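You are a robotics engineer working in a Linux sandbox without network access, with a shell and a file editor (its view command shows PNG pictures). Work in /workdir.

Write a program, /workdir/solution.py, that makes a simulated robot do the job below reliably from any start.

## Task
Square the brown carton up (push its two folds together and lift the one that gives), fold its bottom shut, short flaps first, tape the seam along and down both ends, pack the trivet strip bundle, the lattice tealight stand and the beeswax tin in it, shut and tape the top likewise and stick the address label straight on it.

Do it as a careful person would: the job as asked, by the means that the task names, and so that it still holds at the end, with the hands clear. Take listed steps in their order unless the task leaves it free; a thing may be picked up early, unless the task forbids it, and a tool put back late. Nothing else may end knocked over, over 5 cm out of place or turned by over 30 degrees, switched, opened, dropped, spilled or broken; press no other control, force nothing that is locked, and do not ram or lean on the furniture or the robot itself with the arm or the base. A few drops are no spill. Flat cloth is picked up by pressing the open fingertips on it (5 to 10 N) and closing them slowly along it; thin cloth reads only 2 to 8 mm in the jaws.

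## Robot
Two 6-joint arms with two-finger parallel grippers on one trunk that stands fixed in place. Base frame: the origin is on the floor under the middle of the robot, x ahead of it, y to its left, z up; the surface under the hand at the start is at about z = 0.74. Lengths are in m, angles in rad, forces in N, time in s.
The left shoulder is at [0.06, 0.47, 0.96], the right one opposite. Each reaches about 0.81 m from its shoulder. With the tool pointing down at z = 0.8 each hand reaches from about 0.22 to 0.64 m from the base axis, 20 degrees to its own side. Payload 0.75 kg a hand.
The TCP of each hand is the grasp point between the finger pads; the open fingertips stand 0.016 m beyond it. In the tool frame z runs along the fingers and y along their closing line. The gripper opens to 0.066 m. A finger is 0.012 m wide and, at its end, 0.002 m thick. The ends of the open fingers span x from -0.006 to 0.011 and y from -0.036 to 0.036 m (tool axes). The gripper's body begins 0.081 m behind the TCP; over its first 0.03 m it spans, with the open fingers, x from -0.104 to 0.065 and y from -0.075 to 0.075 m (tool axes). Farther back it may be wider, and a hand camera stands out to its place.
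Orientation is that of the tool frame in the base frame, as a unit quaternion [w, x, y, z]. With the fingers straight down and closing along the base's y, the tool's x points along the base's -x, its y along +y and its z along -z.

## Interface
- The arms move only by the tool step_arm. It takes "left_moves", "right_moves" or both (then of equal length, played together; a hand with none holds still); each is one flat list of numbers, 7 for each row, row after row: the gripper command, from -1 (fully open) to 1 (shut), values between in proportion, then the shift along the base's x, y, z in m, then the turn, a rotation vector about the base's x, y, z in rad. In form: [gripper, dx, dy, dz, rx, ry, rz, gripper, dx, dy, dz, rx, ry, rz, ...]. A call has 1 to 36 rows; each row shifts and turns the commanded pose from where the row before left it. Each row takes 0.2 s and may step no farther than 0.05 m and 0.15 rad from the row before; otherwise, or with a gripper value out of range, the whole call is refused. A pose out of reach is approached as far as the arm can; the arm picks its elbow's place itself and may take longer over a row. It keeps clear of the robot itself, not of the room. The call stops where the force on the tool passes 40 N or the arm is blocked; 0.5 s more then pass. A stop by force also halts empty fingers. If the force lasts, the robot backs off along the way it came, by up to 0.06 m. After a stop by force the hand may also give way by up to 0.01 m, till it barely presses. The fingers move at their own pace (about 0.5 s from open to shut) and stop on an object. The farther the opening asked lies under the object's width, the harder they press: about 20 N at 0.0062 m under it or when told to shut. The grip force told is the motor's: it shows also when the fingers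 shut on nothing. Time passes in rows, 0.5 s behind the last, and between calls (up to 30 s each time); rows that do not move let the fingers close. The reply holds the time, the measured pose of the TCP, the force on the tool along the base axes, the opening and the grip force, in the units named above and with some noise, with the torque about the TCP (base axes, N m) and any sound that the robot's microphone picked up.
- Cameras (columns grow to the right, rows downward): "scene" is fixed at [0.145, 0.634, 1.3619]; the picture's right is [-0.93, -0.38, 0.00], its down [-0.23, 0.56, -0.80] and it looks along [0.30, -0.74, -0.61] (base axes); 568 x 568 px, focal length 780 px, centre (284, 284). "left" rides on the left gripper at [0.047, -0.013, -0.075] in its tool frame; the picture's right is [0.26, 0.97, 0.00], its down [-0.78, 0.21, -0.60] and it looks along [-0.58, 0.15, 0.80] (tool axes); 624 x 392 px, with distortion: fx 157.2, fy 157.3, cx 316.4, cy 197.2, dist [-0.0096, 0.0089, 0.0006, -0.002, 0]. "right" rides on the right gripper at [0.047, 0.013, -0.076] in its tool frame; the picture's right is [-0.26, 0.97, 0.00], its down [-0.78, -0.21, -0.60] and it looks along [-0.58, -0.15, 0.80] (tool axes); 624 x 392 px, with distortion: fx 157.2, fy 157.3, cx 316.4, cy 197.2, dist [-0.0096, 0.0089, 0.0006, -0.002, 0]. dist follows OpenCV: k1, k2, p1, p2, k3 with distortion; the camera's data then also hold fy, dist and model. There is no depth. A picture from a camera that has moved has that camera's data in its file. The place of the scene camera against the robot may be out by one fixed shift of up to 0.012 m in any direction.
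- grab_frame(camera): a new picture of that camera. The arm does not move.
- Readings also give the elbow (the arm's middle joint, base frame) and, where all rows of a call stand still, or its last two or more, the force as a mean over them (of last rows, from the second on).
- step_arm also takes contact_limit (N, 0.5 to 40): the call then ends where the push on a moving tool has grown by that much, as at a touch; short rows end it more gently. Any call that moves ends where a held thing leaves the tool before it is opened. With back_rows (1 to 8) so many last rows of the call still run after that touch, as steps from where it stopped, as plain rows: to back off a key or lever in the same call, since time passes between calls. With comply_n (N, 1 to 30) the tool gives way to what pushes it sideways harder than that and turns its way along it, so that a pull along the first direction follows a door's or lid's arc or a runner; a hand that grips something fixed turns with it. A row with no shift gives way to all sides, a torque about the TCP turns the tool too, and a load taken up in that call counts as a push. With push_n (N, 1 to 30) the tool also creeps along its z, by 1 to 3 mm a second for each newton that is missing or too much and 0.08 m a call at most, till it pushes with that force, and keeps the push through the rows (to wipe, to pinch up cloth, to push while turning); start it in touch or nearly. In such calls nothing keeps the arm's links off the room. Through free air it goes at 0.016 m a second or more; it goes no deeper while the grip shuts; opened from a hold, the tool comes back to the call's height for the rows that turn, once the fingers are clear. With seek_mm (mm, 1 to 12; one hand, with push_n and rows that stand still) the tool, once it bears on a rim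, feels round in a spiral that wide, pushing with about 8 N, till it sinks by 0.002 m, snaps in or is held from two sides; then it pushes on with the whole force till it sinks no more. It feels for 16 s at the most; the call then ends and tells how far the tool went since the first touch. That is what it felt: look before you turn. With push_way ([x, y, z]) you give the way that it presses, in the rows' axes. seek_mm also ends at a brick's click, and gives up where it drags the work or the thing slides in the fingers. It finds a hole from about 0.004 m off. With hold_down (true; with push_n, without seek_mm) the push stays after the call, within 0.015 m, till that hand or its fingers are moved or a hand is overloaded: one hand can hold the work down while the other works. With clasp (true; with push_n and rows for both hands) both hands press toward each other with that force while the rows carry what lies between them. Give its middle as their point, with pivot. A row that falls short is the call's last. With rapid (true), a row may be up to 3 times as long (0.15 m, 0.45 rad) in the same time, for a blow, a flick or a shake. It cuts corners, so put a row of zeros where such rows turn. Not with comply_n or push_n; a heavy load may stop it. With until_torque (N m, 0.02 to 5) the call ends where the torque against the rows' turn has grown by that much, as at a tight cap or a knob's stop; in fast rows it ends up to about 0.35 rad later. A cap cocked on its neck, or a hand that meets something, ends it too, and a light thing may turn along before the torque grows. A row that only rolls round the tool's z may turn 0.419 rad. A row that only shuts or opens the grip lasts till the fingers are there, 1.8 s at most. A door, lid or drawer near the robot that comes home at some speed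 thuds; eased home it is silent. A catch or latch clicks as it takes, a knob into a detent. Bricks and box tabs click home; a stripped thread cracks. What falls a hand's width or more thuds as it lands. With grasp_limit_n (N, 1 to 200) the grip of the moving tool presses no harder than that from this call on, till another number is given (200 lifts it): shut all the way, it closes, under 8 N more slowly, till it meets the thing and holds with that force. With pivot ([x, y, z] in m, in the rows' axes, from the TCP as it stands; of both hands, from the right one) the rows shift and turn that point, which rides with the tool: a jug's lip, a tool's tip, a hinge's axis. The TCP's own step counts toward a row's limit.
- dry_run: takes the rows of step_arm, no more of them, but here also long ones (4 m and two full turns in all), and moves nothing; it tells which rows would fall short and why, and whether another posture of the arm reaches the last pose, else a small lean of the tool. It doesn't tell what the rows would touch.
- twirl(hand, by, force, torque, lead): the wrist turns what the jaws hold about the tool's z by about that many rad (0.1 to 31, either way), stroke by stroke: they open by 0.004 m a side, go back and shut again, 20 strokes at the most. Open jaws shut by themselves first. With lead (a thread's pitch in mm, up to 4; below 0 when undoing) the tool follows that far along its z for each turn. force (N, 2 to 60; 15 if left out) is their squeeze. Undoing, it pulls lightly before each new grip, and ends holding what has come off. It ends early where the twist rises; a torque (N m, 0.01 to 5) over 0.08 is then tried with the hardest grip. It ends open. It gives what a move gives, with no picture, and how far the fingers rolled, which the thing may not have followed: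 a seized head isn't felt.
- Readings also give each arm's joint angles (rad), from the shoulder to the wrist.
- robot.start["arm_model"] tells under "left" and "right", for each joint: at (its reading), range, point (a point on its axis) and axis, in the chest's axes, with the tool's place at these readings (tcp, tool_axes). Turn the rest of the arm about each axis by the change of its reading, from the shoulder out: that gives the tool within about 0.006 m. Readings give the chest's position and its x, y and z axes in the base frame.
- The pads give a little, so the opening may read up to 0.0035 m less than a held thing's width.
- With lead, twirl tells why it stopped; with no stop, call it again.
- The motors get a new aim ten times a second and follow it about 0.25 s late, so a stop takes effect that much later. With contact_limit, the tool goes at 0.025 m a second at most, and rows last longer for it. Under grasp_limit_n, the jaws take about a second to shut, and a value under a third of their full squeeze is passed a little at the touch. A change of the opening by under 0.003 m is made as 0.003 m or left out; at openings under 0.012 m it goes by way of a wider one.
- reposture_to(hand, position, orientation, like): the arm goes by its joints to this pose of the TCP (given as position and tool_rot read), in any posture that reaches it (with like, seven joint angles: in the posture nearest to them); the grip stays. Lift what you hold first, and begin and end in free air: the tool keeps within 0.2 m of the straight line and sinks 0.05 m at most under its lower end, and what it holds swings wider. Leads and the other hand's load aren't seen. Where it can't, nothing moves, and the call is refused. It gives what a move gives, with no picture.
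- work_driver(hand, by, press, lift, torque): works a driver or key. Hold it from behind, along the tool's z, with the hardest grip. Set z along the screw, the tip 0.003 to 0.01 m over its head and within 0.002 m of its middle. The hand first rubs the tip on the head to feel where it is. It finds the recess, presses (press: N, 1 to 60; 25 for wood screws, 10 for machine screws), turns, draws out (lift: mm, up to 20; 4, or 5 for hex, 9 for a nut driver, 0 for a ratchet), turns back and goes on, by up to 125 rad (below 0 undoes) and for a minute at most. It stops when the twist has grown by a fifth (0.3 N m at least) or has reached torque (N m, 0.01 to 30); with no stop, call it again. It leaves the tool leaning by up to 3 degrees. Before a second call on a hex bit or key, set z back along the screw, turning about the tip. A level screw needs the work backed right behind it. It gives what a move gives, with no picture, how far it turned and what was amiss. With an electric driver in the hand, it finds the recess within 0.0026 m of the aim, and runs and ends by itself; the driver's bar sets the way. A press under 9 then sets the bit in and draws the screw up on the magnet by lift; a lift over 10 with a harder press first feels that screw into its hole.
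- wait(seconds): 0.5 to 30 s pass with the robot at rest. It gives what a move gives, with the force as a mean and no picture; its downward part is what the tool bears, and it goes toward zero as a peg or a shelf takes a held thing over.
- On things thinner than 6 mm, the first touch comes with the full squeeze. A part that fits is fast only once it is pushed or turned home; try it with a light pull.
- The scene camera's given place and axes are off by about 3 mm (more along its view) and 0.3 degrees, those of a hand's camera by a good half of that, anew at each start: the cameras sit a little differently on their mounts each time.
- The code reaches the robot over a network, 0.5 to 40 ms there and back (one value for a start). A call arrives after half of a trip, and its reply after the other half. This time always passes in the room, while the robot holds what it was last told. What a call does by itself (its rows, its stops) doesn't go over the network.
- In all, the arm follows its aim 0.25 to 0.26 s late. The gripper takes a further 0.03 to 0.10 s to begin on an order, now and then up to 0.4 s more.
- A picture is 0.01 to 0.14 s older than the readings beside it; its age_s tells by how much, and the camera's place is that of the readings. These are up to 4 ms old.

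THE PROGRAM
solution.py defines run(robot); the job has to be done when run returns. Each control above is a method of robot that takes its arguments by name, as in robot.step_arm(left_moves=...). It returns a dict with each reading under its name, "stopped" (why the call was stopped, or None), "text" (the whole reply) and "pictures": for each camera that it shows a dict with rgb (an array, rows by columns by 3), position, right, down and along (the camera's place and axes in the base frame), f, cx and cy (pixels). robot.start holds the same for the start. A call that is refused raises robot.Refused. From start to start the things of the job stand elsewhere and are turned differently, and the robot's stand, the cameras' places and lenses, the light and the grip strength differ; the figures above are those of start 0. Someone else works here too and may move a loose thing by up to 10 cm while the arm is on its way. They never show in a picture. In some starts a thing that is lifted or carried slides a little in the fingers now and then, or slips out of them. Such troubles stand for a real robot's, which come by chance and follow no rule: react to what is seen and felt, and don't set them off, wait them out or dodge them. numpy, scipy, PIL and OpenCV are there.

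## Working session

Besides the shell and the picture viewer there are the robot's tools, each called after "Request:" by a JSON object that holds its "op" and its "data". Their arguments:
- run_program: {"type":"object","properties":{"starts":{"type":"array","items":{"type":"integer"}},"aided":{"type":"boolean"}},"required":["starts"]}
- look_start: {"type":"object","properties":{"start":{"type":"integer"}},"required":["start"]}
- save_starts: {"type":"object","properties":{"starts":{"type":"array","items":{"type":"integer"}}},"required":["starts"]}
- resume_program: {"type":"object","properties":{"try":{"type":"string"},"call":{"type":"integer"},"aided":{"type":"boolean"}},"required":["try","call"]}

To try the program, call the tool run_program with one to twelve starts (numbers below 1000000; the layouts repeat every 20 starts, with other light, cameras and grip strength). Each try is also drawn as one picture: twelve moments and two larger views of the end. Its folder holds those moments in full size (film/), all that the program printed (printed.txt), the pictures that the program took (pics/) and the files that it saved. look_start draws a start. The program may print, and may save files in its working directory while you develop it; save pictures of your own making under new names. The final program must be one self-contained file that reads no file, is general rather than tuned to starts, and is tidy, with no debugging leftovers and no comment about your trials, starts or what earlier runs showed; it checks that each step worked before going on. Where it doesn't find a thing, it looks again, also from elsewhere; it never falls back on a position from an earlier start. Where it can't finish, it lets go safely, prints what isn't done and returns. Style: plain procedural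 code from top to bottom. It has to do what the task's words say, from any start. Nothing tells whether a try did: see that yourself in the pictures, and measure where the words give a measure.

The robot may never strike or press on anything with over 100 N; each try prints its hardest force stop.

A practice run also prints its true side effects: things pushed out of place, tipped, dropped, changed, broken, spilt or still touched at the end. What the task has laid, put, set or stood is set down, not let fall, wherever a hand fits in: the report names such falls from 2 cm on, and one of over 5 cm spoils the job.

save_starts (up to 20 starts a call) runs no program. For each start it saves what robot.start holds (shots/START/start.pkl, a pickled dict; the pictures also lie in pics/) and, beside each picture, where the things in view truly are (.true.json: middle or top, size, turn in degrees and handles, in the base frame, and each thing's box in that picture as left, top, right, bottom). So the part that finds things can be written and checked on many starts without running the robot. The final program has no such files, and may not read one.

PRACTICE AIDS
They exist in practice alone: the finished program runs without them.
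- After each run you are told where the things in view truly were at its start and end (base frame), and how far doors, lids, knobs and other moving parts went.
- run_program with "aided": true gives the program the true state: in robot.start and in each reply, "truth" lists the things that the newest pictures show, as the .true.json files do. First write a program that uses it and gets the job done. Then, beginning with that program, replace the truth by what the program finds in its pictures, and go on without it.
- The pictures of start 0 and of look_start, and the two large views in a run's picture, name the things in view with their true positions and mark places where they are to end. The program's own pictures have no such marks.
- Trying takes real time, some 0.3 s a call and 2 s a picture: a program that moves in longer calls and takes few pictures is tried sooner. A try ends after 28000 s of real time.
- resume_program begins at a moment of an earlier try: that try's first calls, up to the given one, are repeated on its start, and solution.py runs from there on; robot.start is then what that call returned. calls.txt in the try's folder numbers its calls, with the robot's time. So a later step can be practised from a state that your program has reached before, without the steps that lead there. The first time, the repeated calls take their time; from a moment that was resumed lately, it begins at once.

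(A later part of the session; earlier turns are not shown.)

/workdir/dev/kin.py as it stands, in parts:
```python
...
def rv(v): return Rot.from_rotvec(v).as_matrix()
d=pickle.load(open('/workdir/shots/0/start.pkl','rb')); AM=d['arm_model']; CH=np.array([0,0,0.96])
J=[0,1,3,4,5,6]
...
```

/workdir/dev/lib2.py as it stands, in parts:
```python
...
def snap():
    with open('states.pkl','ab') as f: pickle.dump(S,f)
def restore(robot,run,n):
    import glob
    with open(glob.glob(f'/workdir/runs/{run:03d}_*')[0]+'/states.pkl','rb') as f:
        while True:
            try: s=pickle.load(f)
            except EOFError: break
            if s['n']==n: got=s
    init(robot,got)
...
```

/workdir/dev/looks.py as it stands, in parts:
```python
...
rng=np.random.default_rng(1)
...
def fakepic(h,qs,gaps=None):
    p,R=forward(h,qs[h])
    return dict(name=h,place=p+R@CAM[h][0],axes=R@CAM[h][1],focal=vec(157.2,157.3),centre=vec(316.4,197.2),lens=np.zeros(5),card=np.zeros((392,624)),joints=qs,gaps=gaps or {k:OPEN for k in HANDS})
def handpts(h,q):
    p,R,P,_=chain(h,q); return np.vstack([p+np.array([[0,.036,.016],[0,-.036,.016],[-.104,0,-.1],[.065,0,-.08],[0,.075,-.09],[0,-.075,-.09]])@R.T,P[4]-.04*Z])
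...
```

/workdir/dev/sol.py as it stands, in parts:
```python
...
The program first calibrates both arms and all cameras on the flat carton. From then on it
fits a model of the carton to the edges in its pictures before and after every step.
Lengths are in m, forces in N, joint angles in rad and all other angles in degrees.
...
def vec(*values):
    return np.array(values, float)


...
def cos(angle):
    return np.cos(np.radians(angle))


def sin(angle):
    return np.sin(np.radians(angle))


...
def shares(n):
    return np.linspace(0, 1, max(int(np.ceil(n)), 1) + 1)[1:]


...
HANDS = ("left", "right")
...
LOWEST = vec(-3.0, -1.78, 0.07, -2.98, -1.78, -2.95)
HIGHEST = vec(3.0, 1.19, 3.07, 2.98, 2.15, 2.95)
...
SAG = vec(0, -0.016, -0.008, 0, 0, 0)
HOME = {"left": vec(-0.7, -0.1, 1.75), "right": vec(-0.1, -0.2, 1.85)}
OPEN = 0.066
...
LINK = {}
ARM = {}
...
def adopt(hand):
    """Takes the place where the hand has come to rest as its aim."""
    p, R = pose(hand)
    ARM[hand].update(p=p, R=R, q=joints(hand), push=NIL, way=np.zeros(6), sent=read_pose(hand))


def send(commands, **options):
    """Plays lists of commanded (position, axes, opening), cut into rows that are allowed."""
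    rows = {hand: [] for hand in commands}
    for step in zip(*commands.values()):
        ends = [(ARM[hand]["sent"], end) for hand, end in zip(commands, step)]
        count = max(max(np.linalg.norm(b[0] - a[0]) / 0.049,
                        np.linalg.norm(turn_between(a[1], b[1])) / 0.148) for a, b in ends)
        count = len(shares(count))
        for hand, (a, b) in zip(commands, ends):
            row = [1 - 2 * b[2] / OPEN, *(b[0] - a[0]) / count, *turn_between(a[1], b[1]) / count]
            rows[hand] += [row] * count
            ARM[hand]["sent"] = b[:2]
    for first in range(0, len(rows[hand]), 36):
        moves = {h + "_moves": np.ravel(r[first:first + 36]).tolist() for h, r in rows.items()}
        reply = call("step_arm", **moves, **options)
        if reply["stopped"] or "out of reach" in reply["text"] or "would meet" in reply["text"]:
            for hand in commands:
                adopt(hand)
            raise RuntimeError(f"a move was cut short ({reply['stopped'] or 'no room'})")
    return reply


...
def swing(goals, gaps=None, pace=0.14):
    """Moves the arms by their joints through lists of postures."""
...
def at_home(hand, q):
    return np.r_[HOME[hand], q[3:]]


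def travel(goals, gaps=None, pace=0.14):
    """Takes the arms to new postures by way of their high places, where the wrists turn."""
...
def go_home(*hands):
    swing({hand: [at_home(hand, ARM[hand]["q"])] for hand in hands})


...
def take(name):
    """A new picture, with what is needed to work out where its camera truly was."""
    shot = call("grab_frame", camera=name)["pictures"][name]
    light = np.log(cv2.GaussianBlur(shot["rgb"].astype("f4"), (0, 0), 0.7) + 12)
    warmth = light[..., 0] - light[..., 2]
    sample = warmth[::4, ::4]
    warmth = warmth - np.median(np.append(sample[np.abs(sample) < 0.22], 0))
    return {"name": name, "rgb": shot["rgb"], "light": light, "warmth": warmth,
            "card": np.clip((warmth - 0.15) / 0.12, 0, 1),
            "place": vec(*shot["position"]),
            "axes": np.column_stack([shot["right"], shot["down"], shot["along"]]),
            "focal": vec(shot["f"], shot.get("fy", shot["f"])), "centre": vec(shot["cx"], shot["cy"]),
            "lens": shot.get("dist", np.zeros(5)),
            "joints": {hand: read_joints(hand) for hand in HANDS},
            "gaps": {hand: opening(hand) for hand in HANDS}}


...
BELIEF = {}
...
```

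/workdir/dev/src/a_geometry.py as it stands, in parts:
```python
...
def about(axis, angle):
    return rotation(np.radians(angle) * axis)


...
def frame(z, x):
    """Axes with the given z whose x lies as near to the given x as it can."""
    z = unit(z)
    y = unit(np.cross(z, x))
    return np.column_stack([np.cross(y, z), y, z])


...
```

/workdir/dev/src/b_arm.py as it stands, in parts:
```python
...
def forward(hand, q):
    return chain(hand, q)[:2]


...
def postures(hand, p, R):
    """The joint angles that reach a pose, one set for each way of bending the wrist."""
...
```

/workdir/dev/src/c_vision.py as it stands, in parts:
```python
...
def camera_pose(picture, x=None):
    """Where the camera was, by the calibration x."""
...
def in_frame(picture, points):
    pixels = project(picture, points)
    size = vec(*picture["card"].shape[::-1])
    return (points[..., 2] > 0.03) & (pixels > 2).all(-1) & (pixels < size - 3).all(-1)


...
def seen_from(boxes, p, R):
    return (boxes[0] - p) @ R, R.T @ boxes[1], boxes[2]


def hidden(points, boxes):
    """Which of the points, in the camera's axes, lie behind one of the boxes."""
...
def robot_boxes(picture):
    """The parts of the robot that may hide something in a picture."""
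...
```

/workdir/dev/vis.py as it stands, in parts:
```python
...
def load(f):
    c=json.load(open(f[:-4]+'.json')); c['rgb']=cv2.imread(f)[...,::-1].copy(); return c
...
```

```bash
cd /workdir/dev; cat > looks2.py <<'E'
from looks import *
CAL={'left':[vec(-.6,0,1.9,-.9,.7,.6),vec(-1.1,.7,.8,0,1.5,.6),vec(-1.2,.2,1.8,.7,.4,-1),vec(-1,.2,1.8,-.7,.6,-1.7)],'right':[vec(-.9,.2,2,.7,1.7,.3),vec(0,-.3,2.4,1,.9,-1),vec(.6,.2,1.4,-.2,1.7,-.4),vec(.9,.3,1.4,-.1,1.3,1)]}
BELIEF.update(x=np.zeros(45))
gx,gy=np.meshgrid(np.arange(.66,.2,-.02),np.arange(.32,-.8,-.02),indexing='ij'); G=np.stack([gx,gy,0*gx+.77],-1).reshape(-1,3)
def cover(h,q,gap):
    pic=fakepic(h,{k:q if k==h else np.r_[HOME[k],0,1.4,0] for k in HANDS},{k:gap for k in HANDS}); e,A=camera_pose(pic); P=(G-e)@A
    v=in_frame(pic,P)&~hidden(P,seen_from(robot_boxes(pic),e,A)); d=np.linalg.norm(P,axis=1); c=(e[2]-.77)/d
    v=cv2.erode(v.reshape(gx.shape).astype('u1'),np.ones((5,5))).ravel()
    return v*c**2/d
def show(m):
    for r in m.reshape(gx.shape)[::2]: print(''.join(str(min(9,int(v*2.5))) for v in r))
for gap in (OPEN,0):
    m=np.max([cover(h,q,gap) for h in HANDS for q in CAL[h]],0); print(gap,np.minimum(m,2.2).mean()); show(m)
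gap=0; cand=[]
for h in HANDS:
    n=0
    while n<300:
        a=rng.uniform(0,40); d=about(Z,rng.uniform(0,360))@vec(sin(a),0,cos(a)); p=vec(rng.uniform(.25,.45),rng.uniform(-.1,.3) if h=='left' else rng.uniform(-.75,-.1),rng.uniform(.98,1.15))
        Q=postures(h,p,frame(-d,rng.normal(size=3)))
        if not Q: continue
        q=Q[0].round(1); P=handpts(h,q)
        if (q<LOWEST+.2).any() or (q>HIGHEST-.2).any() or q[4]<.35 or abs(q[3])>1.6 or abs(q[5])>2.3 or P[:,2].min()<.95 or P[:,0].max()>.5 or P[:,0].min()<.2 or q[2]<.8: continue
        n+=1; cand.append((h,q,cover(h,q,gap)))
for k in range(3):
    c=max(cand,key=lambda c:np.sqrt(np.minimum(np.maximum(m,c[2]),2.2)).mean()); m=np.maximum(m,c[2]); print(c[0],c[1],*forward(*c[:2])[:1],forward(*c[:2])[1][:,2],forward(*c[:2])[1][:,0])
show(m)
E
python3 looks2.py
```

```text
0.066 1.4069531405555507
000022222222222222222222223331111110000222222111111111110
000002332222222222222233333331111100000322222221111111111
000000333333333333333333334444111111003333322222211110000
000000044444333433334444444445555544444433332222221000000
111112225554444444445554455555555555544443333222000000000
111223322365554665556665555666666665555444333300000000000
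000333444434445776666766666555666666655544400077776665000
000334445566665887777777776656777766655556677788887766000
000344455667777788878888777665777666655566778889888870000
000344556677788898887665547666666666445211100899998870000
000344556677888888877665544366666333421100000000000000000
000344556677788888777665545555555333321100000000000000000
0 1.0870253773994816
001122222222222222211111111111111111122222222222111111110
011112332222222222222222111111111111133322222221111111111
111111333333333333332222211111111111433333322222211110000
111111144444333433333333222222233334444433332222221000000
111112225554444444444433222233333445544443333222000000000
111122222365554665555422333334445565555444333300000000000
000000003334445776666766666555556666655544411110000000000
000000000000015887777777776656777766655541111110000000000
000000000000011188878888777666777666652211111110000000000
000111111112222298887445557666666666222211100000000000000
000111111111222288877445555566666333420000000000000000000
000111111111222277776345545555555333344000000000000000000
right [-0.3 -0.1  1.6 -0.2  1.8 -2.1] [ 0.332 -0.595  1.092] [-0.209 -0.138 -0.968] [ 0.208 -0.974  0.094]
left [-0.5  0.3  0.9 -0.1  1.9  1.5] [0.431 0.246 1.139] [-0.01  -0.102 -0.995] [ 0.447  0.89  -0.096]
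right [ 0.6  0.2  1.  -0.3  1.8 -1.7] [ 0.441 -0.279  1.161] [ 0.266 -0.167 -0.949] [ 0.557 -0.777  0.293]
444433333333322222211133333333333333333322222233333222110
444444443333333222222222113444444444433333333333333333111
444444444433333333332222211444444444444433333334433333000
555555444444333433333333222222444444444443444444444444000
555555545554444444444433222233555555544444444455554444000
555555554465554665555422333334455565555444455555555555000
555555554444445776666766666555556666655544415555555555544
555555544400015887777777776656777766655544335566666555554
555555444400011188878888777666777666654443333666666555554
444444444412222298887445557666666666444433333566665555554
444444443111222288877445555566666444443333333555555555544
444433333111222277776345545555555333344333332555555554444
```

```bash
cd /workdir/dev; cat > src/d_find.py <<'E'
# ---------------------------------------------------------------- finding things

SURVEY = {
    "left": ((-0.5, 0.3, 0.9, -0.1, 1.9, 1.5), (-0.6, 0.0, 1.9, -0.9, 0.7, 0.6),
             (-1.1, 0.7, 0.8, 0.0, 1.5, 0.6), (-1.2, 0.2, 1.8, 0.7, 0.4, -1.0),
             (-1.0, 0.2, 1.8, -0.7, 0.6, -1.7)),
    "right": ((-0.3, -0.1, 1.6, -0.2, 1.8, -2.1), (-0.9, 0.2, 2.0, 0.7, 1.7, 0.3),
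              (0.0, -0.3, 2.4, 1.0, 0.9, -1.0), (0.6, 0.2, 1.0, -0.3, 1.8, -1.7),
              (0.6, 0.2, 1.4, -0.2, 1.7, -0.4), (0.9, 0.3, 1.4, -0.1, 1.3, 1.0))}
CELL = 0.004
GRID = np.stack(np.meshgrid(np.arange(0.1, 0.78, CELL), np.arange(-0.9, 0.45, CELL), [0],
                            indexing="ij"), -1)[:, :, 0]


def survey():
    """Pictures of the whole table from many sides, first by one hand and then by the other."""
    pictures = []
    travel({hand: vec(*HOME[hand], 0, 1.5, 0) for hand in HANDS}, dict.fromkeys(HANDS, OPEN))
    for hand in HANDS:
        for q in SURVEY[hand]:
            swing({hand: [vec(*q), vec(*q)]})
            pictures.append(take(hand))
        pictures.append(take("scene"))
        go_home(hand)
    return pictures


E
cat > src/z_run.py <<'E'
def begin(robot):
    LINK.update(robot=robot, reading=robot.start)
    BELIEF.update(x=np.zeros(45), P=np.zeros((45, 45)), axes=np.eye(3))
    for hand in HANDS:
        ARM[hand] = {"gap": OPEN, "bias": SAG}
        adopt(hand)
E
cat > w.py <<'E'
"""dev wrapper around sol.py: counts calls, keeps truth, saves/restores state"""
import sys, pickle, glob, os, traceback, time
sys.path.insert(0,'/workdir/dev')
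import numpy as np
import sol
from sol import *
import box
np.set_printoptions(precision=4,suppress=True,linewidth=170)
D={'n':0,'T':{},'new':{},'pics':[]}
STATE=[k for k in ('ARM','BELIEF','THING') if hasattr(sol,k)]
_call=sol.call; _take=sol.take
def dcall(name,**kw):
    D['n']+=1; r=_call(name,**kw)
    if name=='grab_frame' and r.get('truth') is not None: D['new']={t['name']:t for t in r['truth']}; D['T'].update(D['new'])
    if r.get('heard') and D.get('loud',1): print('      heard',D['n'],r['heard'])
    if r.get('stopped') or 'out of reach' in r.get('text','') or 'would meet' in r.get('text',''): print('   STOP',D['n'],name,r.get('stopped'),[l[:160] for l in r['text'].split('\n') if 'reach' in l or 'meet' in l])
    snap(); return r
def dtake(name):
    p=_take(name); p['truth']=D['new']; p['n']=D['n']; return p
sol.call=call=dcall; sol.take=take=dtake
def snap():
    if D.get('dry'): return
    with open('states.pkl','ab') as f: pickle.dump(dict(n=D['n'],T=D['T'],reading={k:v for k,v in LINK['reading'].items() if k not in('pictures','truth','arm_model')},**{k:getattr(sol,k) for k in STATE}),f)
def states(run,start='*'):
    o={}
    with open(glob.glob(f'/workdir/runs/{run:03d}_start{start}')[0]+'/states.pkl','rb') as f:
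        while True:
            try: s=pickle.load(f)
            except EOFError: return o
            o[s['n']]=s
def restore(robot,run,n,start='*'):
    s=states(run,start)[n]; D.update(n=n,T=s['T']); LINK.update(robot=robot,reading=s['reading'])
    for k in STATE: getattr(sol,k).clear(); getattr(sol,k).update(s.get(k,{}))
def mark(name): snap(); print('MARK',name,'call',D['n'],'t',LINK['reading']['time_s'])
def slim(p): return {k:v for k,v in p.items() if k not in('light','warmth','card')}
def guard(f):
    def run(robot):
        try: f(robot)
        except Exception as e:
            print('ABORT',repr(e)[:200],[(t.name,t.lineno) for t in traceback.extract_tb(e.__traceback__)][1:])
        if not D.get('dry'): snap(); print('.\n'*3+' '*3000)
    return run
E
./build; cat > ../solution.py <<'E'
import sys; sys.path.insert(0,'/workdir/dev')
from w import *
@guard
def run(robot):
    begin(robot); P=survey(); pickle.dump([slim(p) for p in P],open('survey.pkl','wb')); mark('survey')
E
python3 - <<'E'
from looks import *
BELIEF.update(x=np.zeros(45))
for h in HANDS:
    Q=[np.r_[HOME[h],0,1.5,0]]+[vec(*q) for q in SURVEY[h]]; Q.append(at_home(h,Q[-1]))
    for a,b in zip(Q,Q[1:]):
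        P=np.vstack([handpts(h,a+t*(b-a)) for t in shares(20)]); print(h,P.min(0),P.max(0))
E
```

```text
left [0.265 0.144 1.031] [0.499 0.312 1.298]
left [0.315 0.092 1.011] [0.499 0.305 1.29 ]
left [ 0.237 -0.124  0.956] [0.436 0.262 1.167]
left [ 0.202 -0.123  0.951] [0.386 0.106 1.131]
left [ 0.202 -0.041  0.922] [0.363 0.144 1.125]
left [ 0.208 -0.012  0.957] [0.422 0.258 1.227]
right [ 0.279 -0.647  1.028] [ 0.46  -0.429  1.246]
right [ 0.23  -0.752  0.93 ] [ 0.436 -0.483  1.235]
right [ 0.24  -0.737  0.925] [ 0.446 -0.301  1.102]
right [ 0.285 -0.463  0.959] [ 0.482 -0.181  1.311]
right [ 0.338 -0.325  1.02 ] [ 0.49  -0.156  1.305]
right [ 0.291 -0.308  0.975] [ 0.478 -0.043  1.191]
right [ 0.304 -0.602  0.98 ] [ 0.509 -0.063  1.202]
```

Request:
{"op": "run_program", "data": {"starts": [20,21,23,24,26,27,28,30,31,34,36,37], "aided": true}}

```text
start 20: the program ran to its end; ended at 55 s after 28 calls; force stops 0; side effects: none; picture: runs/065_start20/film.png
truly, at the start (base frame, m): brown carton middle [0.432, -0.167, 0.742], turned -102.0 degrees; trivet strip bundle middle [0.407, 0.17, 0.749], turned 53.0 degrees; brown carton inside top [0.388, -0.158, 0.813], turned -102.0 degrees; lattice tealight stand middle [0.354, 0.035, 0.76], turned -85.0 degrees; beeswax tin middle [0.269, 0.103, 0.75], turned -73.0 degrees; address label middle [0.556, 0.117, 0.815], turned -61.0 degrees; brown carton left bottom flap middle [0.359, -0.116, 0.748], turned to 0.0 degrees (shut 90.0, open 0.0); brown carton front bottom flap middle [0.348, -0.149, 0.742], turned to 0.0 degrees (shut 90.0, open 0.0); label feeder middle [0.579, 0.129, 0.777], turned -61.0 degrees; brown carton back bottom flap middle [0.319, -0.286, 0.751], turned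 to 0.0 degrees (shut 90.0, open 0.0); brown carton left wall middle [0.439, -0.133, 0.748], turned to 2.0 degrees (shut 90.0, open 0.0); brown carton right bottom flap middle [0.316, -0.321, 0.744], turned to -0.0 degrees (shut 90.0, open 0.0); brown carton back wall middle [0.404, -0.304, 0.751], turned to 178.0 degrees (shut 90.0, open 0.0); brown carton left top flap middle [0.52, -0.149, 0.748], turned to 0.0 degrees (shut 90.0, open 0.0); brown carton right wall middle [0.396, -0.338, 0.744], turned to 2.0 degrees (shut 90.0, open 0.0); brown carton front top flap middle [0.517, -0.185, 0.742], turned to 0.0 degrees (shut 90.0, open 0.0)
truly, at the end (base frame, m): trivet strip bundle middle [0.407, 0.17, 0.749], turned 53.0 degrees; brown carton inside top [0.388, -0.158, 0.813], turned -102.0 degrees; lattice tealight stand middle [0.354, 0.035, 0.76], turned -85.0 degrees; beeswax tin middle [0.269, 0.103, 0.75], turned -73.0 degrees; address label middle [0.556, 0.117, 0.815], turned -61.0 degrees; red tape gun middle [0.449, -0.543, 0.769], turned 7.0 degrees; brown carton right wall middle [0.396, -0.338, 0.744], turned to 2.0 degrees (shut 90.0, open 0.0); brown carton right top flap middle [0.477, -0.355, 0.744], turned to -0.0 degrees (shut 90.0, open 0.0); brown carton back wall middle [0.404, -0.304, 0.751], turned to 178.0 degrees (shut 90.0, open 0.0); brown carton back top flap middle [0.488, -0.321, 0.751], turned to 0.0 degrees (shut 90.0, open 0.0); brown carton right bottom flap middle [0.316, -0.321, 0.744], turned to -0.0 degrees (shut 90.0, open 0.0); brown carton back bottom flap middle [0.319, -0.286, 0.751], turned to 0.0 degrees (shut 90.0, open 0.0); label feeder middle [0.579, 0.129, 0.777], turned -61.0 degrees
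truly, parts that move: brown carton left bottom flap turns from 90 (shut) to 0 (open) degrees: 0 at the start, 0 to 0 on the way, 0 at the end; brown carton front bottom flap turns from 90 (shut) to 0 (open) degrees: 0 at the start, 0 to 0 on the way, 0 at the end; brown carton back bottom flap turns from 90 (shut) to 0 (open) degrees: 0 at the start, 0 to 0 on the way, 0 at the end; brown carton left wall turns from 90 (shut) to 0 (open) degrees: 2 at the start, 2 to 2 on the way, 2 at the end; brown carton right bottom flap turns from 90 (shut) to 0 (open) degrees: -0 at the start, -0 to -0 on the way, -0 at the end; brown carton back wall turns from 90 (shut) to 0 (open) degrees: 178 at the start, 178 to 178 on the way, 178 at the end; brown carton left top flap turns from 90 (shut) to 0 (open) degrees: 0 at the start, 0 to 0 on the way, 0 at the end; brown carton right wall turns from 90 (shut) to 0 (open) degrees: 2 at the start, 2 to 2 on the way, 2 at the end

start 21: the program ran to its end; ended at 54 s after 28 calls; force stops 0; side effects: none; picture: runs/065_start21/film.png
truly, at the start (base frame, m): brown carton middle [0.283, -0.157, 0.742], turned -102.0 degrees; trivet strip bundle middle [0.407, 0.162, 0.749], turned 38.0 degrees; brown carton inside top [0.24, -0.148, 0.813], turned -102.0 degrees; lattice tealight stand middle [0.403, 0.044, 0.76], turned 45.0 degrees; beeswax tin middle [0.232, 0.049, 0.75], turned -67.0 degrees; address label middle [0.539, 0.097, 0.815], turned -96.0 degrees; leaflet middle [0.57, -0.262, 0.873], turned -91.0 degrees; brown carton back top flap middle [0.337, -0.313, 0.751], turned to 0.0 degrees (shut 90.0, open 0.0); label feeder middle [0.565, 0.095, 0.777], turned -96.0 degrees; brown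 carton front top flap middle [0.367, -0.176, 0.742], turned to 0.0 degrees (shut 90.0, open 0.0); brown carton left top flap middle [0.371, -0.141, 0.748], turned to 0.0 degrees (shut 90.0, open 0.0); brown carton back wall middle [0.253, -0.294, 0.751], turned to 178.0 degrees (shut 90.0, open 0.0); brown carton left wall middle [0.291, -0.123, 0.748], turned to 2.0 degrees (shut 90.0, open 0.0); brown carton left bottom flap middle [0.21, -0.105, 0.748], turned to 0.0 degrees (shut 90.0, open 0.0); red tape gun middle [0.4, -0.575, 0.769], turned 2.0 degrees
truly, at the end (base frame, m): brown carton middle [0.283, -0.157, 0.742], turned -102.0 degrees; trivet strip bundle middle [0.407, 0.162, 0.749], turned 38.0 degrees; brown carton inside top [0.24, -0.148, 0.813], turned -102.0 degrees; lattice tealight stand middle [0.403, 0.044, 0.76], turned 45.0 degrees; beeswax tin middle [0.232, 0.049, 0.75], turned -67.0 degrees; address label middle [0.539, 0.097, 0.815], turned -96.0 degrees; red tape gun middle [0.4, -0.575, 0.769], turned 2.0 degrees; brown carton back top flap middle [0.337, -0.313, 0.751], turned to 0.0 degrees (shut 90.0, open 0.0); leaflet middle [0.57, -0.262, 0.873], turned -91.0 degrees; brown carton back wall middle [0.253, -0.294, 0.751], turned to 178.0 degrees (shut 90.0, open 0.0); label feeder middle [0.565, 0.095, 0.777], turned -96.0 degrees; brown carton back bottom flap middle [0.169, -0.275, 0.751], turned to 0.0 degrees (shut 90.0, open 0.0)
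truly, parts that move: brown carton back top flap turns from 90 (shut) to 0 (open) degrees: 0 at the start, 0 to 0 on the way, 0 at the end; brown carton front top flap turns from 90 (shut) to 0 (open) degrees: 0 at the start, 0 to 0 on the way, 0 at the end; brown carton left top flap turns from 90 (shut) to 0 (open) degrees: 0 at the start, 0 to 0 on the way, 0 at the end; brown carton back wall turns from 90 (shut) to 0 (open) degrees: 178 at the start, 178 to 178 on the way, 178 at the end; brown carton left wall turns from 90 (shut) to 0 (open) degrees: 2 at the start, 2 to 2 on the way, 2 at the end; brown carton left bottom flap turns from 90 (shut) to 0 (open) degrees: 0 at the start, 0 to 0 on the way, 0 at the end; brown carton back bottom flap turns from 90 (shut) to 0 (open) degrees: 0 at the start, 0 to 0 on the way, 0 at the end; brown carton front bottom flap turns from 90 (shut) to 0 (open) degrees: 0 at the start, 0 to 0 on the way, 0 at the end

start 23: the program ran to its end; ended at 54 s after 28 calls; force stops 0; side effects: none; picture: runs/065_start23/film.png
truly, at the start (base frame, m): brown carton middle [0.406, -0.147, 0.742], turned -97.0 degrees; trivet strip bundle middle [0.382, 0.078, 0.749], turned 86.0 degrees; brown carton inside top [0.362, -0.141, 0.813], turned -97.0 degrees; lattice tealight stand middle [0.506, 0.057, 0.76], turned -37.0 degrees; beeswax tin middle [0.25, 0.019, 0.75], turned 80.0 degrees; address label middle [0.592, 0.118, 0.815], turned -91.0 degrees; brown carton left bottom flap middle [0.329, -0.102, 0.748], turned to 0.0 degrees (shut 90.0, open 0.0); brown carton back wall middle [0.389, -0.286, 0.751], turned to 178.0 degrees (shut 90.0, open 0.0); brown carton back bottom flap middle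 [0.303, -0.275, 0.751], turned to 0.0 degrees (shut 90.0, open 0.0); brown carton left wall middle [0.411, -0.112, 0.748], turned to 2.0 degrees (shut 90.0, open 0.0); brown carton front bottom flap middle [0.321, -0.136, 0.742], turned to 0.0 degrees (shut 90.0, open 0.0); brown carton right wall middle [0.385, -0.321, 0.744], turned to 2.0 degrees (shut 90.0, open 0.0); brown carton right bottom flap middle [0.303, -0.31, 0.744], turned to -0.0 degrees (shut 90.0, open 0.0); brown carton back top flap middle [0.475, -0.296, 0.751], turned to 0.0 degrees (shut 90.0, open 0.0); brown carton front top flap middle [0.492, -0.157, 0.742], turned to 0.0 degrees (shut 90.0, open 0.0); brown carton left top flap middle [0.492, -0.122, 0.748], turned to 0.0 degrees (shut 90.0, open 0.0)
truly, at the end (base frame, m): trivet strip bundle middle [0.382, 0.078, 0.749], turned 86.0 degrees; brown carton inside top [0.362, -0.141, 0.813], turned -97.0 degrees; lattice tealight stand middle [0.506, 0.057, 0.76], turned -37.0 degrees; beeswax tin middle [0.25, 0.019, 0.75], turned 80.0 degrees; address label middle [0.592, 0.118, 0.815], turned -91.0 degrees; red tape gun middle [0.519, -0.557, 0.769], turned 2.0 degrees; brown carton right wall middle [0.385, -0.321, 0.744], turned to 2.0 degrees (shut 90.0, open 0.0); brown carton right top flap middle [0.467, -0.331, 0.744], turned to -0.0 degrees (shut 90.0, open 0.0); brown carton back wall middle [0.389, -0.286, 0.751], turned to 178.0 degrees (shut 90.0, open 0.0); brown carton right bottom flap middle [0.303, -0.31, 0.744], turned to -0.0 degrees (shut 90.0, open 0.0); brown carton back top flap middle [0.475, -0.296, 0.751], turned to 0.0 degrees (shut 90.0, open 0.0); brown carton back bottom flap middle [0.303, -0.275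, 0.751], turned to 0.0 degrees (shut 90.0, open 0.0); label feeder middle [0.618, 0.118, 0.777], turned -91.0 degrees
truly, parts that move: brown carton left bottom flap turns from 90 (shut) to 0 (open) degrees: 0 at the start, 0 to 0 on the way, 0 at the end; brown carton back wall turns from 90 (shut) to 0 (open) degrees: 178 at the start, 178 to 178 on the way, 178 at the end; brown carton back bottom flap turns from 90 (shut) to 0 (open) degrees: 0 at the start, 0 to 0 on the way, 0 at the end; brown carton left wall turns from 90 (shut) to 0 (open) degrees: 2 at the start, 2 to 2 on the way, 2 at the end; brown carton front bottom flap turns from 90 (shut) to 0 (open) degrees: 0 at the start, 0 to 0 on the way, 0 at the end; brown carton right wall turns from 90 (shut) to 0 (open) degrees: 2 at the start, 2 to 2 on the way, 2 at the end; brown carton right bottom flap turns from 90 (shut) to 0 (open) degrees: -0 at the start, -0 to -0 on the way, -0 at the end; brown carton back top flap turns from 90 (shut) to 0 (open) degrees: 0 at the start, 0 to 0 on the way, 0 at the end

start 24: the program ran to its end; ended at 55 s after 28 calls; force stops 0; side effects: none; picture: runs/065_start24/film.png
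truly, at the start (base frame, m): trivet strip bundle middle [0.422, -0.046, 0.749], turned -63.0 degrees; brown carton inside top [0.36, -0.303, 0.813], turned -113.0 degrees; lattice tealight stand middle [0.557, -0.211, 0.76], turned -149.0 degrees; beeswax tin middle [0.335, 0.112, 0.75], turned 38.0 degrees; address label middle [0.606, 0.041, 0.815], turned -67.0 degrees; brown carton left wall middle [0.415, -0.288, 0.748], turned to 2.0 degrees (shut 90.0, open 0.0); brown carton left bottom flap middle [0.339, -0.256, 0.748], turned to 0.0 degrees (shut 90.0, open 0.0); brown carton front bottom flap middle [0.322, -0.287, 0.742], turned to 0.0 degrees (shut 90.0, open 0.0); brown carton left top flap middle [0.491, -0.32, 0.748], turned to 0.0 degrees (shut 90.0, open 0.0); brown carton front top flap middle [0.481, -0.354, 0.742], turned to 0.0 degrees (shut 90.0, open 0.0); brown carton back wall middle [0.347, -0.449, 0.751], turned to 178.0 degrees (shut 90.0, open 0.0); brown carton back bottom flap middle [0.267, -0.416, 0.751], turned to 0.0 degrees (shut 90.0, open 0.0); brown carton back top flap middle [0.426, -0.483, 0.751], turned to 0.0 degrees (shut 90.0, open 0.0); brown carton right wall middle [0.333, -0.482, 0.744], turned to 2.0 degrees (shut 90.0, open 0.0); brown carton right bottom flap middle [0.257, -0.45, 0.744], turned to -0.0 degrees (shut 90.0, open 0.0); brown carton right top flap middle [0.409, -0.514, 0.744], turned to -0.0 degrees (shut 90.0, open 0.0)
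truly, at the end (base frame, m): brown carton middle [0.401, -0.321, 0.742], turned -113.0 degrees; trivet strip bundle middle [0.422, -0.046, 0.749], turned -63.0 degrees; brown carton inside top [0.36, -0.303, 0.813], turned -113.0 degrees; lattice tealight stand middle [0.557, -0.211, 0.76], turned -149.0 degrees; beeswax tin middle [0.335, 0.112, 0.75], turned 38.0 degrees; address label middle [0.606, 0.041, 0.815], turned -67.0 degrees; brown carton back top flap middle [0.426, -0.483, 0.751], turned to 0.0 degrees (shut 90.0, open 0.0); brown carton right top flap middle [0.409, -0.514, 0.744], turned to -0.0 degrees (shut 90.0, open 0.0); brown carton back wall middle [0.347, -0.449, 0.751], turned to 178.0 degrees (shut 90.0, open 0.0); brown carton right wall middle [0.333, -0.482, 0.744], turned to 2.0 degrees (shut 90.0, open 0.0); red tape gun middle [0.43, -0.685, 0.769], turned 15.0 degrees; brown carton back bottom flap middle [0.267, -0.416, 0.751], turned to 0.0 degrees (shut 90.0, open 0.0); brown carton right bottom flap middle [0.257, -0.45, 0.744], turned to -0.0 degrees (shut 90.0, open 0.0); brown carton front top flap middle [0.481, -0.354, 0.742], turned to 0.0 degrees (shut 90.0, open 0.0); brown carton left top flap middle [0.491, -0.32, 0.748], turned to 0.0 degrees (shut 90.0, open 0.0); brown carton left wall middle [0.415, -0.288, 0.748], turned to 2.0 degrees (shut 90.0, open 0.0)
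truly, parts that move: brown carton left wall turns from 90 (shut) to 0 (open) degrees: 2 at the start, 2 to 2 on the way, 2 at the end; brown carton left bottom flap turns from 90 (shut) to 0 (open) degrees: 0 at the start, 0 to 0 on the way, 0 at the end; brown carton front bottom flap turns from 90 (shut) to 0 (open) degrees: 0 at the start, 0 to 0 on the way, 0 at the end; brown carton left top flap turns from 90 (shut) to 0 (open) degrees: 0 at the start, 0 to 0 on the way, 0 at the end; brown carton front top flap turns from 90 (shut) to 0 (open) degrees: 0 at the start, 0 to 0 on the way, 0 at the end; brown carton back wall turns from 90 (shut) to 0 (open) degrees: 178 at the start, 178 to 178 on the way, 178 at the end; brown carton back bottom flap turns from 90 (shut) to 0 (open) degrees: 0 at the start, 0 to 0 on the way, 0 at the end; brown carton back top flap turns from 90 (shut) to 0 (open) degrees: 0 at the start, 0 to 0 on the way, 0 at the end

start 26: the program ran to its end; ended at 55 s after 28 calls; force stops 0; side effects: none; picture: runs/065_start26/film.png
truly, at the start (base frame, m): brown carton middle [0.382, -0.193, 0.742], turned -68.0 degrees; trivet strip bundle middle [0.341, 0.129, 0.749], turned 110.0 degrees; brown carton inside top [0.34, -0.209, 0.813], turned -68.0 degrees; lattice tealight stand middle [0.515, -0.025, 0.76], turned 95.0 degrees; beeswax tin middle [0.338, 0.01, 0.75], turned 103.0 degrees; address label middle [0.494, 0.19, 0.815], turned -90.0 degrees; brown carton back wall middle [0.433, -0.323, 0.751], turned to 178.0 degrees (shut 90.0, open 0.0); brown carton back top flap middle [0.513, -0.291, 0.751], turned to 0.0 degrees (shut 90.0, open 0.0); brown carton right wall middle [0.446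, -0.356, 0.744], turned to 2.0 degrees (shut 90.0, open 0.0); brown carton right top flap middle [0.523, -0.325, 0.744], turned to -0.0 degrees (shut 90.0, open 0.0); brown carton back bottom flap middle [0.353, -0.354, 0.751], turned to 0.0 degrees (shut 90.0, open 0.0); brown carton front top flap middle [0.462, -0.161, 0.742], turned to 0.0 degrees (shut 90.0, open 0.0); brown carton left wall middle [0.369, -0.16, 0.748], turned to 2.0 degrees (shut 90.0, open 0.0); brown carton left top flap middle [0.446, -0.13, 0.748], turned to 0.0 degrees (shut 90.0, open 0.0); brown carton right bottom flap middle [0.369, -0.386, 0.744], turned to -0.0 degrees (shut 90.0, open 0.0); brown carton front bottom flap middle [0.301, -0.224, 0.742], turned to 0.0 degrees (shut 90.0, open 0.0)
truly, at the end (base frame, m): brown carton middle [0.382, -0.193, 0.742], turned -68.0 degrees; trivet strip bundle middle [0.341, 0.129, 0.749], turned 110.0 degrees; brown carton inside top [0.34, -0.209, 0.813], turned -68.0 degrees; lattice tealight stand middle [0.515, -0.025, 0.76], turned 95.0 degrees; beeswax tin middle [0.338, 0.01, 0.75], turned 103.0 degrees; address label middle [0.494, 0.19, 0.815], turned -90.0 degrees; red tape gun middle [0.476, -0.491, 0.769], turned 13.0 degrees; brown carton right bottom flap middle [0.369, -0.386, 0.744], turned to -0.0 degrees (shut 90.0, open 0.0); brown carton back bottom flap middle [0.353, -0.354, 0.751], turned to 0.0 degrees (shut 90.0, open 0.0); brown carton right wall middle [0.446, -0.356, 0.744], turned to 2.0 degrees (shut 90.0, open 0.0); brown carton back wall middle [0.433, -0.323, 0.751], turned to 178.0 degrees (shut 90.0, open 0.0); brown carton back top flap middle [0.513, -0.291, 0.751], turned to 0.0 degrees (shut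 90.0, open 0.0); label feeder middle [0.52, 0.19, 0.777], turned -90.0 degrees; brown carton front bottom flap middle [0.301, -0.224, 0.742], turned to 0.0 degrees (shut 90.0, open 0.0)
truly, parts that move: brown carton back wall turns from 90 (shut) to 0 (open) degrees: 178 at the start, 178 to 178 on the way, 178 at the end; brown carton back top flap turns from 90 (shut) to 0 (open) degrees: 0 at the start, 0 to 0 on the way, 0 at the end; brown carton right wall turns from 90 (shut) to 0 (open) degrees: 2 at the start, 2 to 2 on the way, 2 at the end; brown carton right top flap turns from 90 (shut) to 0 (open) degrees: -0 at the start, -0 to -0 on the way, -0 at the end; brown carton back bottom flap turns from 90 (shut) to 0 (open) degrees: 0 at the start, 0 to 0 on the way, 0 at the end; brown carton front top flap turns from 90 (shut) to 0 (open) degrees: 0 at the start, 0 to 0 on the way, 0 at the end; brown carton left wall turns from 90 (shut) to 0 (open) degrees: 2 at the start, 2 to 2 on the way, 2 at the end; brown carton left top flap turns from 90 (shut) to 0 (open) degrees: 0 at the start, 0 to 0 on the way, 0 at the end

start 27: the program ran to its end; ended at 55 s after 28 calls; force stops 0; side effects: none; picture: runs/065_start27/film.png
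truly, at the start (base frame, m): brown carton middle [0.418, -0.23, 0.742], turned -76.0 degrees; trivet strip bundle middle [0.403, -0.016, 0.749], turned -155.0 degrees; brown carton inside top [0.374, -0.241, 0.813], turned -76.0 degrees; lattice tealight stand middle [0.612, -0.034, 0.76], turned -63.0 degrees; beeswax tin middle [0.298, 0.088, 0.75], turned -9.0 degrees; address label middle [0.449, 0.116, 0.815], turned -91.0 degrees; label feeder middle [0.475, 0.115, 0.777], turned -91.0 degrees; brown carton back wall middle [0.451, -0.366, 0.751], turned to 178.0 degrees (shut 90.0, open 0.0); brown carton back bottom flap middle [0.367, -0.387, 0.751], turned to 0.0 degrees (shut 90.0, open 0.0); brown carton left wall middle [0.409, -0.196, 0.748], turned to 2.0 degrees (shut 90.0, open 0.0); brown carton front bottom flap middle [0.334, -0.251, 0.742], turned to 0.0 degrees (shut 90.0, open 0.0); brown carton left bottom flap middle [0.329, -0.216, 0.748], turned to 0.0 degrees (shut 90.0, open 0.0); brown carton right wall middle [0.459, -0.401, 0.744], turned to 2.0 degrees (shut 90.0, open 0.0); brown carton right bottom flap middle [0.379, -0.42, 0.744], turned to -0.0 degrees (shut 90.0, open 0.0); brown carton back top flap middle [0.535, -0.346, 0.751], turned to 0.0 degrees (shut 90.0, open 0.0); brown carton front top flap middle [0.502, -0.21, 0.742], turned to 0.0 degrees (shut 90.0, open 0.0)
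truly, at the end (base frame, m): brown carton middle [0.418, -0.23, 0.742], turned -76.0 degrees; trivet strip bundle middle [0.403, -0.016, 0.749], turned -155.0 degrees; brown carton inside top [0.374, -0.241, 0.813], turned -76.0 degrees; lattice tealight stand middle [0.612, -0.034, 0.76], turned -63.0 degrees; beeswax tin middle [0.298, 0.088, 0.75], turned -9.0 degrees; address label middle [0.449, 0.116, 0.815], turned -91.0 degrees; red tape gun middle [0.469, -0.632, 0.769], turned 7.0 degrees; brown carton right bottom flap middle [0.379, -0.42, 0.744], turned to -0.0 degrees (shut 90.0, open 0.0); brown carton back bottom flap middle [0.367, -0.387, 0.751], turned to 0.0 degrees (shut 90.0, open 0.0); brown carton right wall middle [0.459, -0.401, 0.744], turned to 2.0 degrees (shut 90.0, open 0.0); brown carton back wall middle [0.451, -0.366, 0.751], turned to 178.0 degrees (shut 90.0, open 0.0); label feeder middle [0.475, 0.115, 0.777], turned -91.0 degrees; brown carton back top flap middle [0.535, -0.346, 0.751], turned to 0.0 degrees (shut 90.0, open 0.0); brown carton front bottom flap middle [0.334, -0.251, 0.742], turned to 0.0 degrees (shut 90.0, open 0.0); brown carton left bottom flap middle [0.329, -0.216, 0.748], turned to 0.0 degrees (shut 90.0, open 0.0)
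truly, parts that move: brown carton back wall turns from 90 (shut) to 0 (open) degrees: 178 at the start, 178 to 178 on the way, 178 at the end; brown carton back bottom flap turns from 90 (shut) to 0 (open) degrees: 0 at the start, 0 to 0 on the way, 0 at the end; brown carton left wall turns from 90 (shut) to 0 (open) degrees: 2 at the start, 2 to 2 on the way, 2 at the end; brown carton front bottom flap turns from 90 (shut) to 0 (open) degrees: 0 at the start, 0 to 0 on the way, 0 at the end; brown carton left bottom flap turns from 90 (shut) to 0 (open) degrees: 0 at the start, 0 to 0 on the way, 0 at the end; brown carton right wall turns from 90 (shut) to 0 (open) degrees: 2 at the start, 2 to 2 on the way, 2 at the end; brown carton right bottom flap turns from 90 (shut) to 0 (open) degrees: -0 at the start, -0 to -0 on the way, -0 at the end; brown carton back top flap turns from 90 (shut) to 0 (open) degrees: 0 at the start, 0 to 0 on the way, 0 at the end

start 28: the program ran to its end; ended at 55 s after 28 calls; force stops 0; side effects: none; picture: runs/065_start28/film.png
truly, at the start (base frame, m): brown carton middle [0.298, -0.205, 0.742], turned -87.0 degrees; trivet strip bundle middle [0.428, 0.003, 0.749], turned 106.0 degrees; brown carton inside top [0.253, -0.208, 0.813], turned -87.0 degrees; lattice tealight stand middle [0.494, -0.18, 0.76], turned 123.0 degrees; beeswax tin middle [0.302, 0.051, 0.75], turned -141.0 degrees; address label middle [0.527, 0.112, 0.815], turned -86.0 degrees; brown carton back top flap middle [0.392, -0.34, 0.751], turned to 0.0 degrees (shut 90.0, open 0.0); brown carton back wall middle [0.306, -0.345, 0.751], turned to 178.0 degrees (shut 90.0, open 0.0); brown carton front top flap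 middle [0.384, -0.2, 0.742], turned to 0.0 degrees (shut 90.0, open 0.0); brown carton left top flap middle [0.378, -0.165, 0.748], turned to 0.0 degrees (shut 90.0, open 0.0); label feeder middle [0.553, 0.114, 0.777], turned -86.0 degrees; brown carton back bottom flap middle [0.22, -0.35, 0.751], turned to 0.0 degrees (shut 90.0, open 0.0); brown carton left wall middle [0.296, -0.17, 0.748], turned to 2.0 degrees (shut 90.0, open 0.0); leaflet middle [0.699, -0.241, 0.873], turned -92.0 degrees; brown carton left bottom flap middle [0.214, -0.175, 0.748], turned to 0.0 degrees (shut 90.0, open 0.0); brown carton front bottom flap middle [0.212, -0.21, 0.742], turned to 0.0 degrees (shut 90.0, open 0.0)
truly, at the end (base frame, m): brown carton middle [0.298, -0.205, 0.742], turned -87.0 degrees; trivet strip bundle middle [0.428, 0.003, 0.749], turned 106.0 degrees; brown carton inside top [0.253, -0.208, 0.813], turned -87.0 degrees; lattice tealight stand middle [0.494, -0.18, 0.76], turned 123.0 degrees; beeswax tin middle [0.302, 0.051, 0.75], turned -141.0 degrees; address label middle [0.527, 0.112, 0.815], turned -86.0 degrees; red tape gun middle [0.495, -0.643, 0.769], turned 3.0 degrees; brown carton back top flap middle [0.392, -0.34, 0.751], turned to 0.0 degrees (shut 90.0, open 0.0); brown carton back wall middle [0.306, -0.345, 0.751], turned to 178.0 degrees (shut 90.0, open 0.0); brown carton back bottom flap middle [0.22, -0.35, 0.751], turned to 0.0 degrees (shut 90.0, open 0.0); label feeder middle [0.553, 0.114, 0.777], turned -86.0 degrees; brown carton front top flap middle [0.384, -0.2, 0.742], turned to 0.0 degrees (shut 90.0, open 0.0)
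truly, parts that move: brown carton back top flap turns from 90 (shut) to 0 (open) degrees: 0 at the start, 0 to 0 on the way, 0 at the end; brown carton back wall turns from 90 (shut) to 0 (open) degrees: 178 at the start, 178 to 178 on the way, 178 at the end; brown carton front top flap turns from 90 (shut) to 0 (open) degrees: 0 at the start, 0 to 0 on the way, 0 at the end; brown carton left top flap turns from 90 (shut) to 0 (open) degrees: 0 at the start, 0 to 0 on the way, 0 at the end; brown carton back bottom flap turns from 90 (shut) to 0 (open) degrees: 0 at the start, 0 to 0 on the way, 0 at the end; brown carton left wall turns from 90 (shut) to 0 (open) degrees: 2 at the start, 2 to 2 on the way, 2 at the end; brown carton left bottom flap turns from 90 (shut) to 0 (open) degrees: 0 at the start, 0 to 0 on the way, 0 at the end; brown carton front bottom flap turns from 90 (shut) to 0 (open) degrees: 0 at the start, 0 to 0 on the way, 0 at the end

start 30: the program ran to its end; ended at 56 s after 28 calls; force stops 0; side effects: none; picture: runs/065_start30/film.png
truly, at the start (base frame, m): brown carton middle [0.418, -0.13, 0.742], turned 89.0 degrees; trivet strip bundle middle [0.376, 0.225, 0.749], turned -73.0 degrees; brown carton inside top [0.462, -0.131, 0.813], turned 89.0 degrees; lattice tealight stand middle [0.257, 0.16, 0.76], turned -104.0 degrees; beeswax tin middle [0.263, 0.266, 0.75], turned 165.0 degrees; address label middle [0.49, 0.25, 0.815], turned -90.0 degrees; brown carton front top flap middle [0.331, -0.129, 0.742], turned to 0.0 degrees (shut 90.0, open 0.0); brown carton left top flap middle [0.335, -0.164, 0.748], turned to 0.0 degrees (shut 90.0, open 0.0); brown carton back top flap middle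 [0.334, 0.011, 0.751], turned to 0.0 degrees (shut 90.0, open 0.0); brown carton left wall middle [0.417, -0.165, 0.748], turned to 2.0 degrees (shut 90.0, open 0.0); brown carton back wall middle [0.42, 0.01, 0.751], turned to 178.0 degrees (shut 90.0, open 0.0); label feeder middle [0.516, 0.25, 0.777], turned -90.0 degrees; brown carton left bottom flap middle [0.5, -0.167, 0.748], turned to 0.0 degrees (shut 90.0, open 0.0); brown carton front bottom flap middle [0.504, -0.131, 0.742], turned to 0.0 degrees (shut 90.0, open 0.0); brown carton back bottom flap middle [0.506, 0.008, 0.751], turned to 0.0 degrees (shut 90.0, open 0.0); leaflet middle [0.704, -0.12, 0.873], turned -90.0 degrees
truly, at the end (base frame, m): trivet strip bundle middle [0.376, 0.225, 0.749], turned -73.0 degrees; brown carton inside top [0.462, -0.131, 0.813], turned 89.0 degrees; lattice tealight stand middle [0.257, 0.16, 0.76], turned -104.0 degrees; beeswax tin middle [0.263, 0.266, 0.75], turned 165.0 degrees; address label middle [0.49, 0.25, 0.815], turned -90.0 degrees; red tape gun middle [0.419, -0.456, 0.769], turned 10.0 degrees; brown carton back wall middle [0.42, 0.01, 0.751], turned to 178.0 degrees (shut 90.0, open 0.0); brown carton back top flap middle [0.334, 0.011, 0.751], turned to 0.0 degrees (shut 90.0, open 0.0); label feeder middle [0.516, 0.25, 0.777], turned -90.0 degrees; brown carton back bottom flap middle [0.506, 0.008, 0.751], turned to 0.0 degrees (shut 90.0, open 0.0)
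truly, parts that move: brown carton front top flap turns from 90 (shut) to 0 (open) degrees: 0 at the start, 0 to 0 on the way, 0 at the end; brown carton left top flap turns from 90 (shut) to 0 (open) degrees: 0 at the start, 0 to 0 on the way, 0 at the end; brown carton back top flap turns from 90 (shut) to 0 (open) degrees: 0 at the start, 0 to 0 on the way, 0 at the end; brown carton left wall turns from 90 (shut) to 0 (open) degrees: 2 at the start, 2 to 2 on the way, 2 at the end; brown carton back wall turns from 90 (shut) to 0 (open) degrees: 178 at the start, 178 to 178 on the way, 178 at the end; brown carton left bottom flap turns from 90 (shut) to 0 (open) degrees: 0 at the start, 0 to 0 on the way, 0 at the end; brown carton front bottom flap turns from 90 (shut) to 0 (open) degrees: 0 at the start, 0 to 0 on the way, 0 at the end; brown carton back bottom flap turns from 90 (shut) to 0 (open) degrees: 0 at the start, 0 to 0 on the way, 0 at the end

start 31: the program ran to its end; ended at 55 s after 28 calls; force stops 0; side effects: none; picture: runs/065_start31/film.png
truly, at the start (base frame, m): brown carton middle [0.345, -0.19, 0.742], turned -86.0 degrees; trivet strip bundle middle [0.393, 0.028, 0.749], turned -1.0 degrees; brown carton inside top [0.301, -0.193, 0.813], turned -86.0 degrees; lattice tealight stand middle [0.525, 0.011, 0.76], turned -13.0 degrees; beeswax tin middle [0.447, -0.048, 0.75], turned -91.0 degrees; address label middle [0.572, 0.135, 0.815], turned -100.0 degrees; brown carton back top flap middle [0.441, -0.324, 0.751], turned to 0.0 degrees (shut 90.0, open 0.0); brown carton back wall middle [0.354, -0.33, 0.751], turned to 178.0 degrees (shut 90.0, open 0.0); brown carton front top flap middle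 [0.431, -0.185, 0.742], turned to 0.0 degrees (shut 90.0, open 0.0); brown carton left top flap middle [0.425, -0.15, 0.748], turned to 0.0 degrees (shut 90.0, open 0.0); brown carton left wall middle [0.343, -0.155, 0.748], turned to 2.0 degrees (shut 90.0, open 0.0); brown carton back bottom flap middle [0.268, -0.336, 0.751], turned to 0.0 degrees (shut 90.0, open 0.0); brown carton front bottom flap middle [0.259, -0.196, 0.742], turned to 0.0 degrees (shut 90.0, open 0.0); brown carton left bottom flap middle [0.26, -0.161, 0.748], turned to 0.0 degrees (shut 90.0, open 0.0); leaflet middle [0.754, -0.325, 0.873], turned -90.0 degrees; red tape gun middle [0.442, -0.574, 0.769], turned 7.0 degrees
truly, at the end (base frame, m): brown carton middle [0.345, -0.19, 0.742], turned -86.0 degrees; trivet strip bundle middle [0.393, 0.028, 0.749], turned -1.0 degrees; brown carton inside top [0.301, -0.193, 0.813], turned -86.0 degrees; lattice tealight stand middle [0.525, 0.011, 0.76], turned -13.0 degrees; beeswax tin middle [0.447, -0.048, 0.75], turned -91.0 degrees; address label middle [0.572, 0.135, 0.815], turned -100.0 degrees; red tape gun middle [0.442, -0.574, 0.769], turned 7.0 degrees; brown carton right top flap middle [0.439, -0.359, 0.744], turned to -0.0 degrees (shut 90.0, open 0.0); brown carton back wall middle [0.354, -0.33, 0.751], turned to 178.0 degrees (shut 90.0, open 0.0); brown carton back top flap middle [0.441, -0.324, 0.751], turned to 0.0 degrees (shut 90.0, open 0.0); brown carton back bottom flap middle [0.268, -0.336, 0.751], turned to 0.0 degrees (shut 90.0, open 0.0); label feeder middle [0.598, 0.131, 0.777], turned -100.0 degrees
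truly, parts that move: brown carton back top flap turns from 90 (shut) to 0 (open) degrees: 0 at the start, 0 to 0 on the way, 0 at the end; brown carton back wall turns from 90 (shut) to 0 (open) degrees: 178 at the start, 178 to 178 on the way, 178 at the end; brown carton front top flap turns from 90 (shut) to 0 (open) degrees: 0 at the start, 0 to 0 on the way, 0 at the end; brown carton left top flap turns from 90 (shut) to 0 (open) degrees: 0 at the start, 0 to 0 on the way, 0 at the end; brown carton left wall turns from 90 (shut) to 0 (open) degrees: 2 at the start, 2 to 2 on the way, 2 at the end; brown carton back bottom flap turns from 90 (shut) to 0 (open) degrees: 0 at the start, 0 to 0 on the way, 0 at the end; brown carton front bottom flap turns from 90 (shut) to 0 (open) degrees: 0 at the start, 0 to 0 on the way, 0 at the end; brown carton left bottom flap turns from 90 (shut) to 0 (open) degrees: 0 at the start, 0 to 0 on the way, 0 at the end

start 34: the program ran to its end; ended at 55 s after 28 calls; force stops 0; side effects: none; picture: runs/065_start34/film.png
truly, at the start (base frame, m): brown carton middle [0.368, -0.193, 0.742], turned -118.0 degrees; trivet strip bundle middle [0.332, 0.172, 0.749], turned 73.0 degrees; brown carton inside top [0.328, -0.173, 0.813], turned -118.0 degrees; lattice tealight stand middle [0.528, -0.091, 0.76], turned 83.0 degrees; beeswax tin middle [0.304, 0.017, 0.75], turned 30.0 degrees; address label middle [0.515, 0.091, 0.815], turned -73.0 degrees; brown carton left wall middle [0.384, -0.162, 0.748], turned to 2.0 degrees (shut 90.0, open 0.0); brown carton back wall middle [0.303, -0.317, 0.751], turned to 178.0 degrees (shut 90.0, open 0.0); brown carton front bottom flap middle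 [0.291, -0.153, 0.742], turned to 0.0 degrees (shut 90.0, open 0.0); brown carton left bottom flap middle [0.311, -0.124, 0.748], turned to 0.0 degrees (shut 90.0, open 0.0); brown carton left top flap middle [0.457, -0.2, 0.748], turned to 0.0 degrees (shut 90.0, open 0.0); brown carton front top flap middle [0.444, -0.233, 0.742], turned to 0.0 degrees (shut 90.0, open 0.0); brown carton back bottom flap middle [0.227, -0.277, 0.751], turned to 0.0 degrees (shut 90.0, open 0.0); brown carton back top flap middle [0.38, -0.357, 0.751], turned to 0.0 degrees (shut 90.0, open 0.0); label feeder middle [0.54, 0.098, 0.777], turned -73.0 degrees; brown carton right wall middle [0.287, -0.349, 0.744], turned to 2.0 degrees (shut 90.0, open 0.0)
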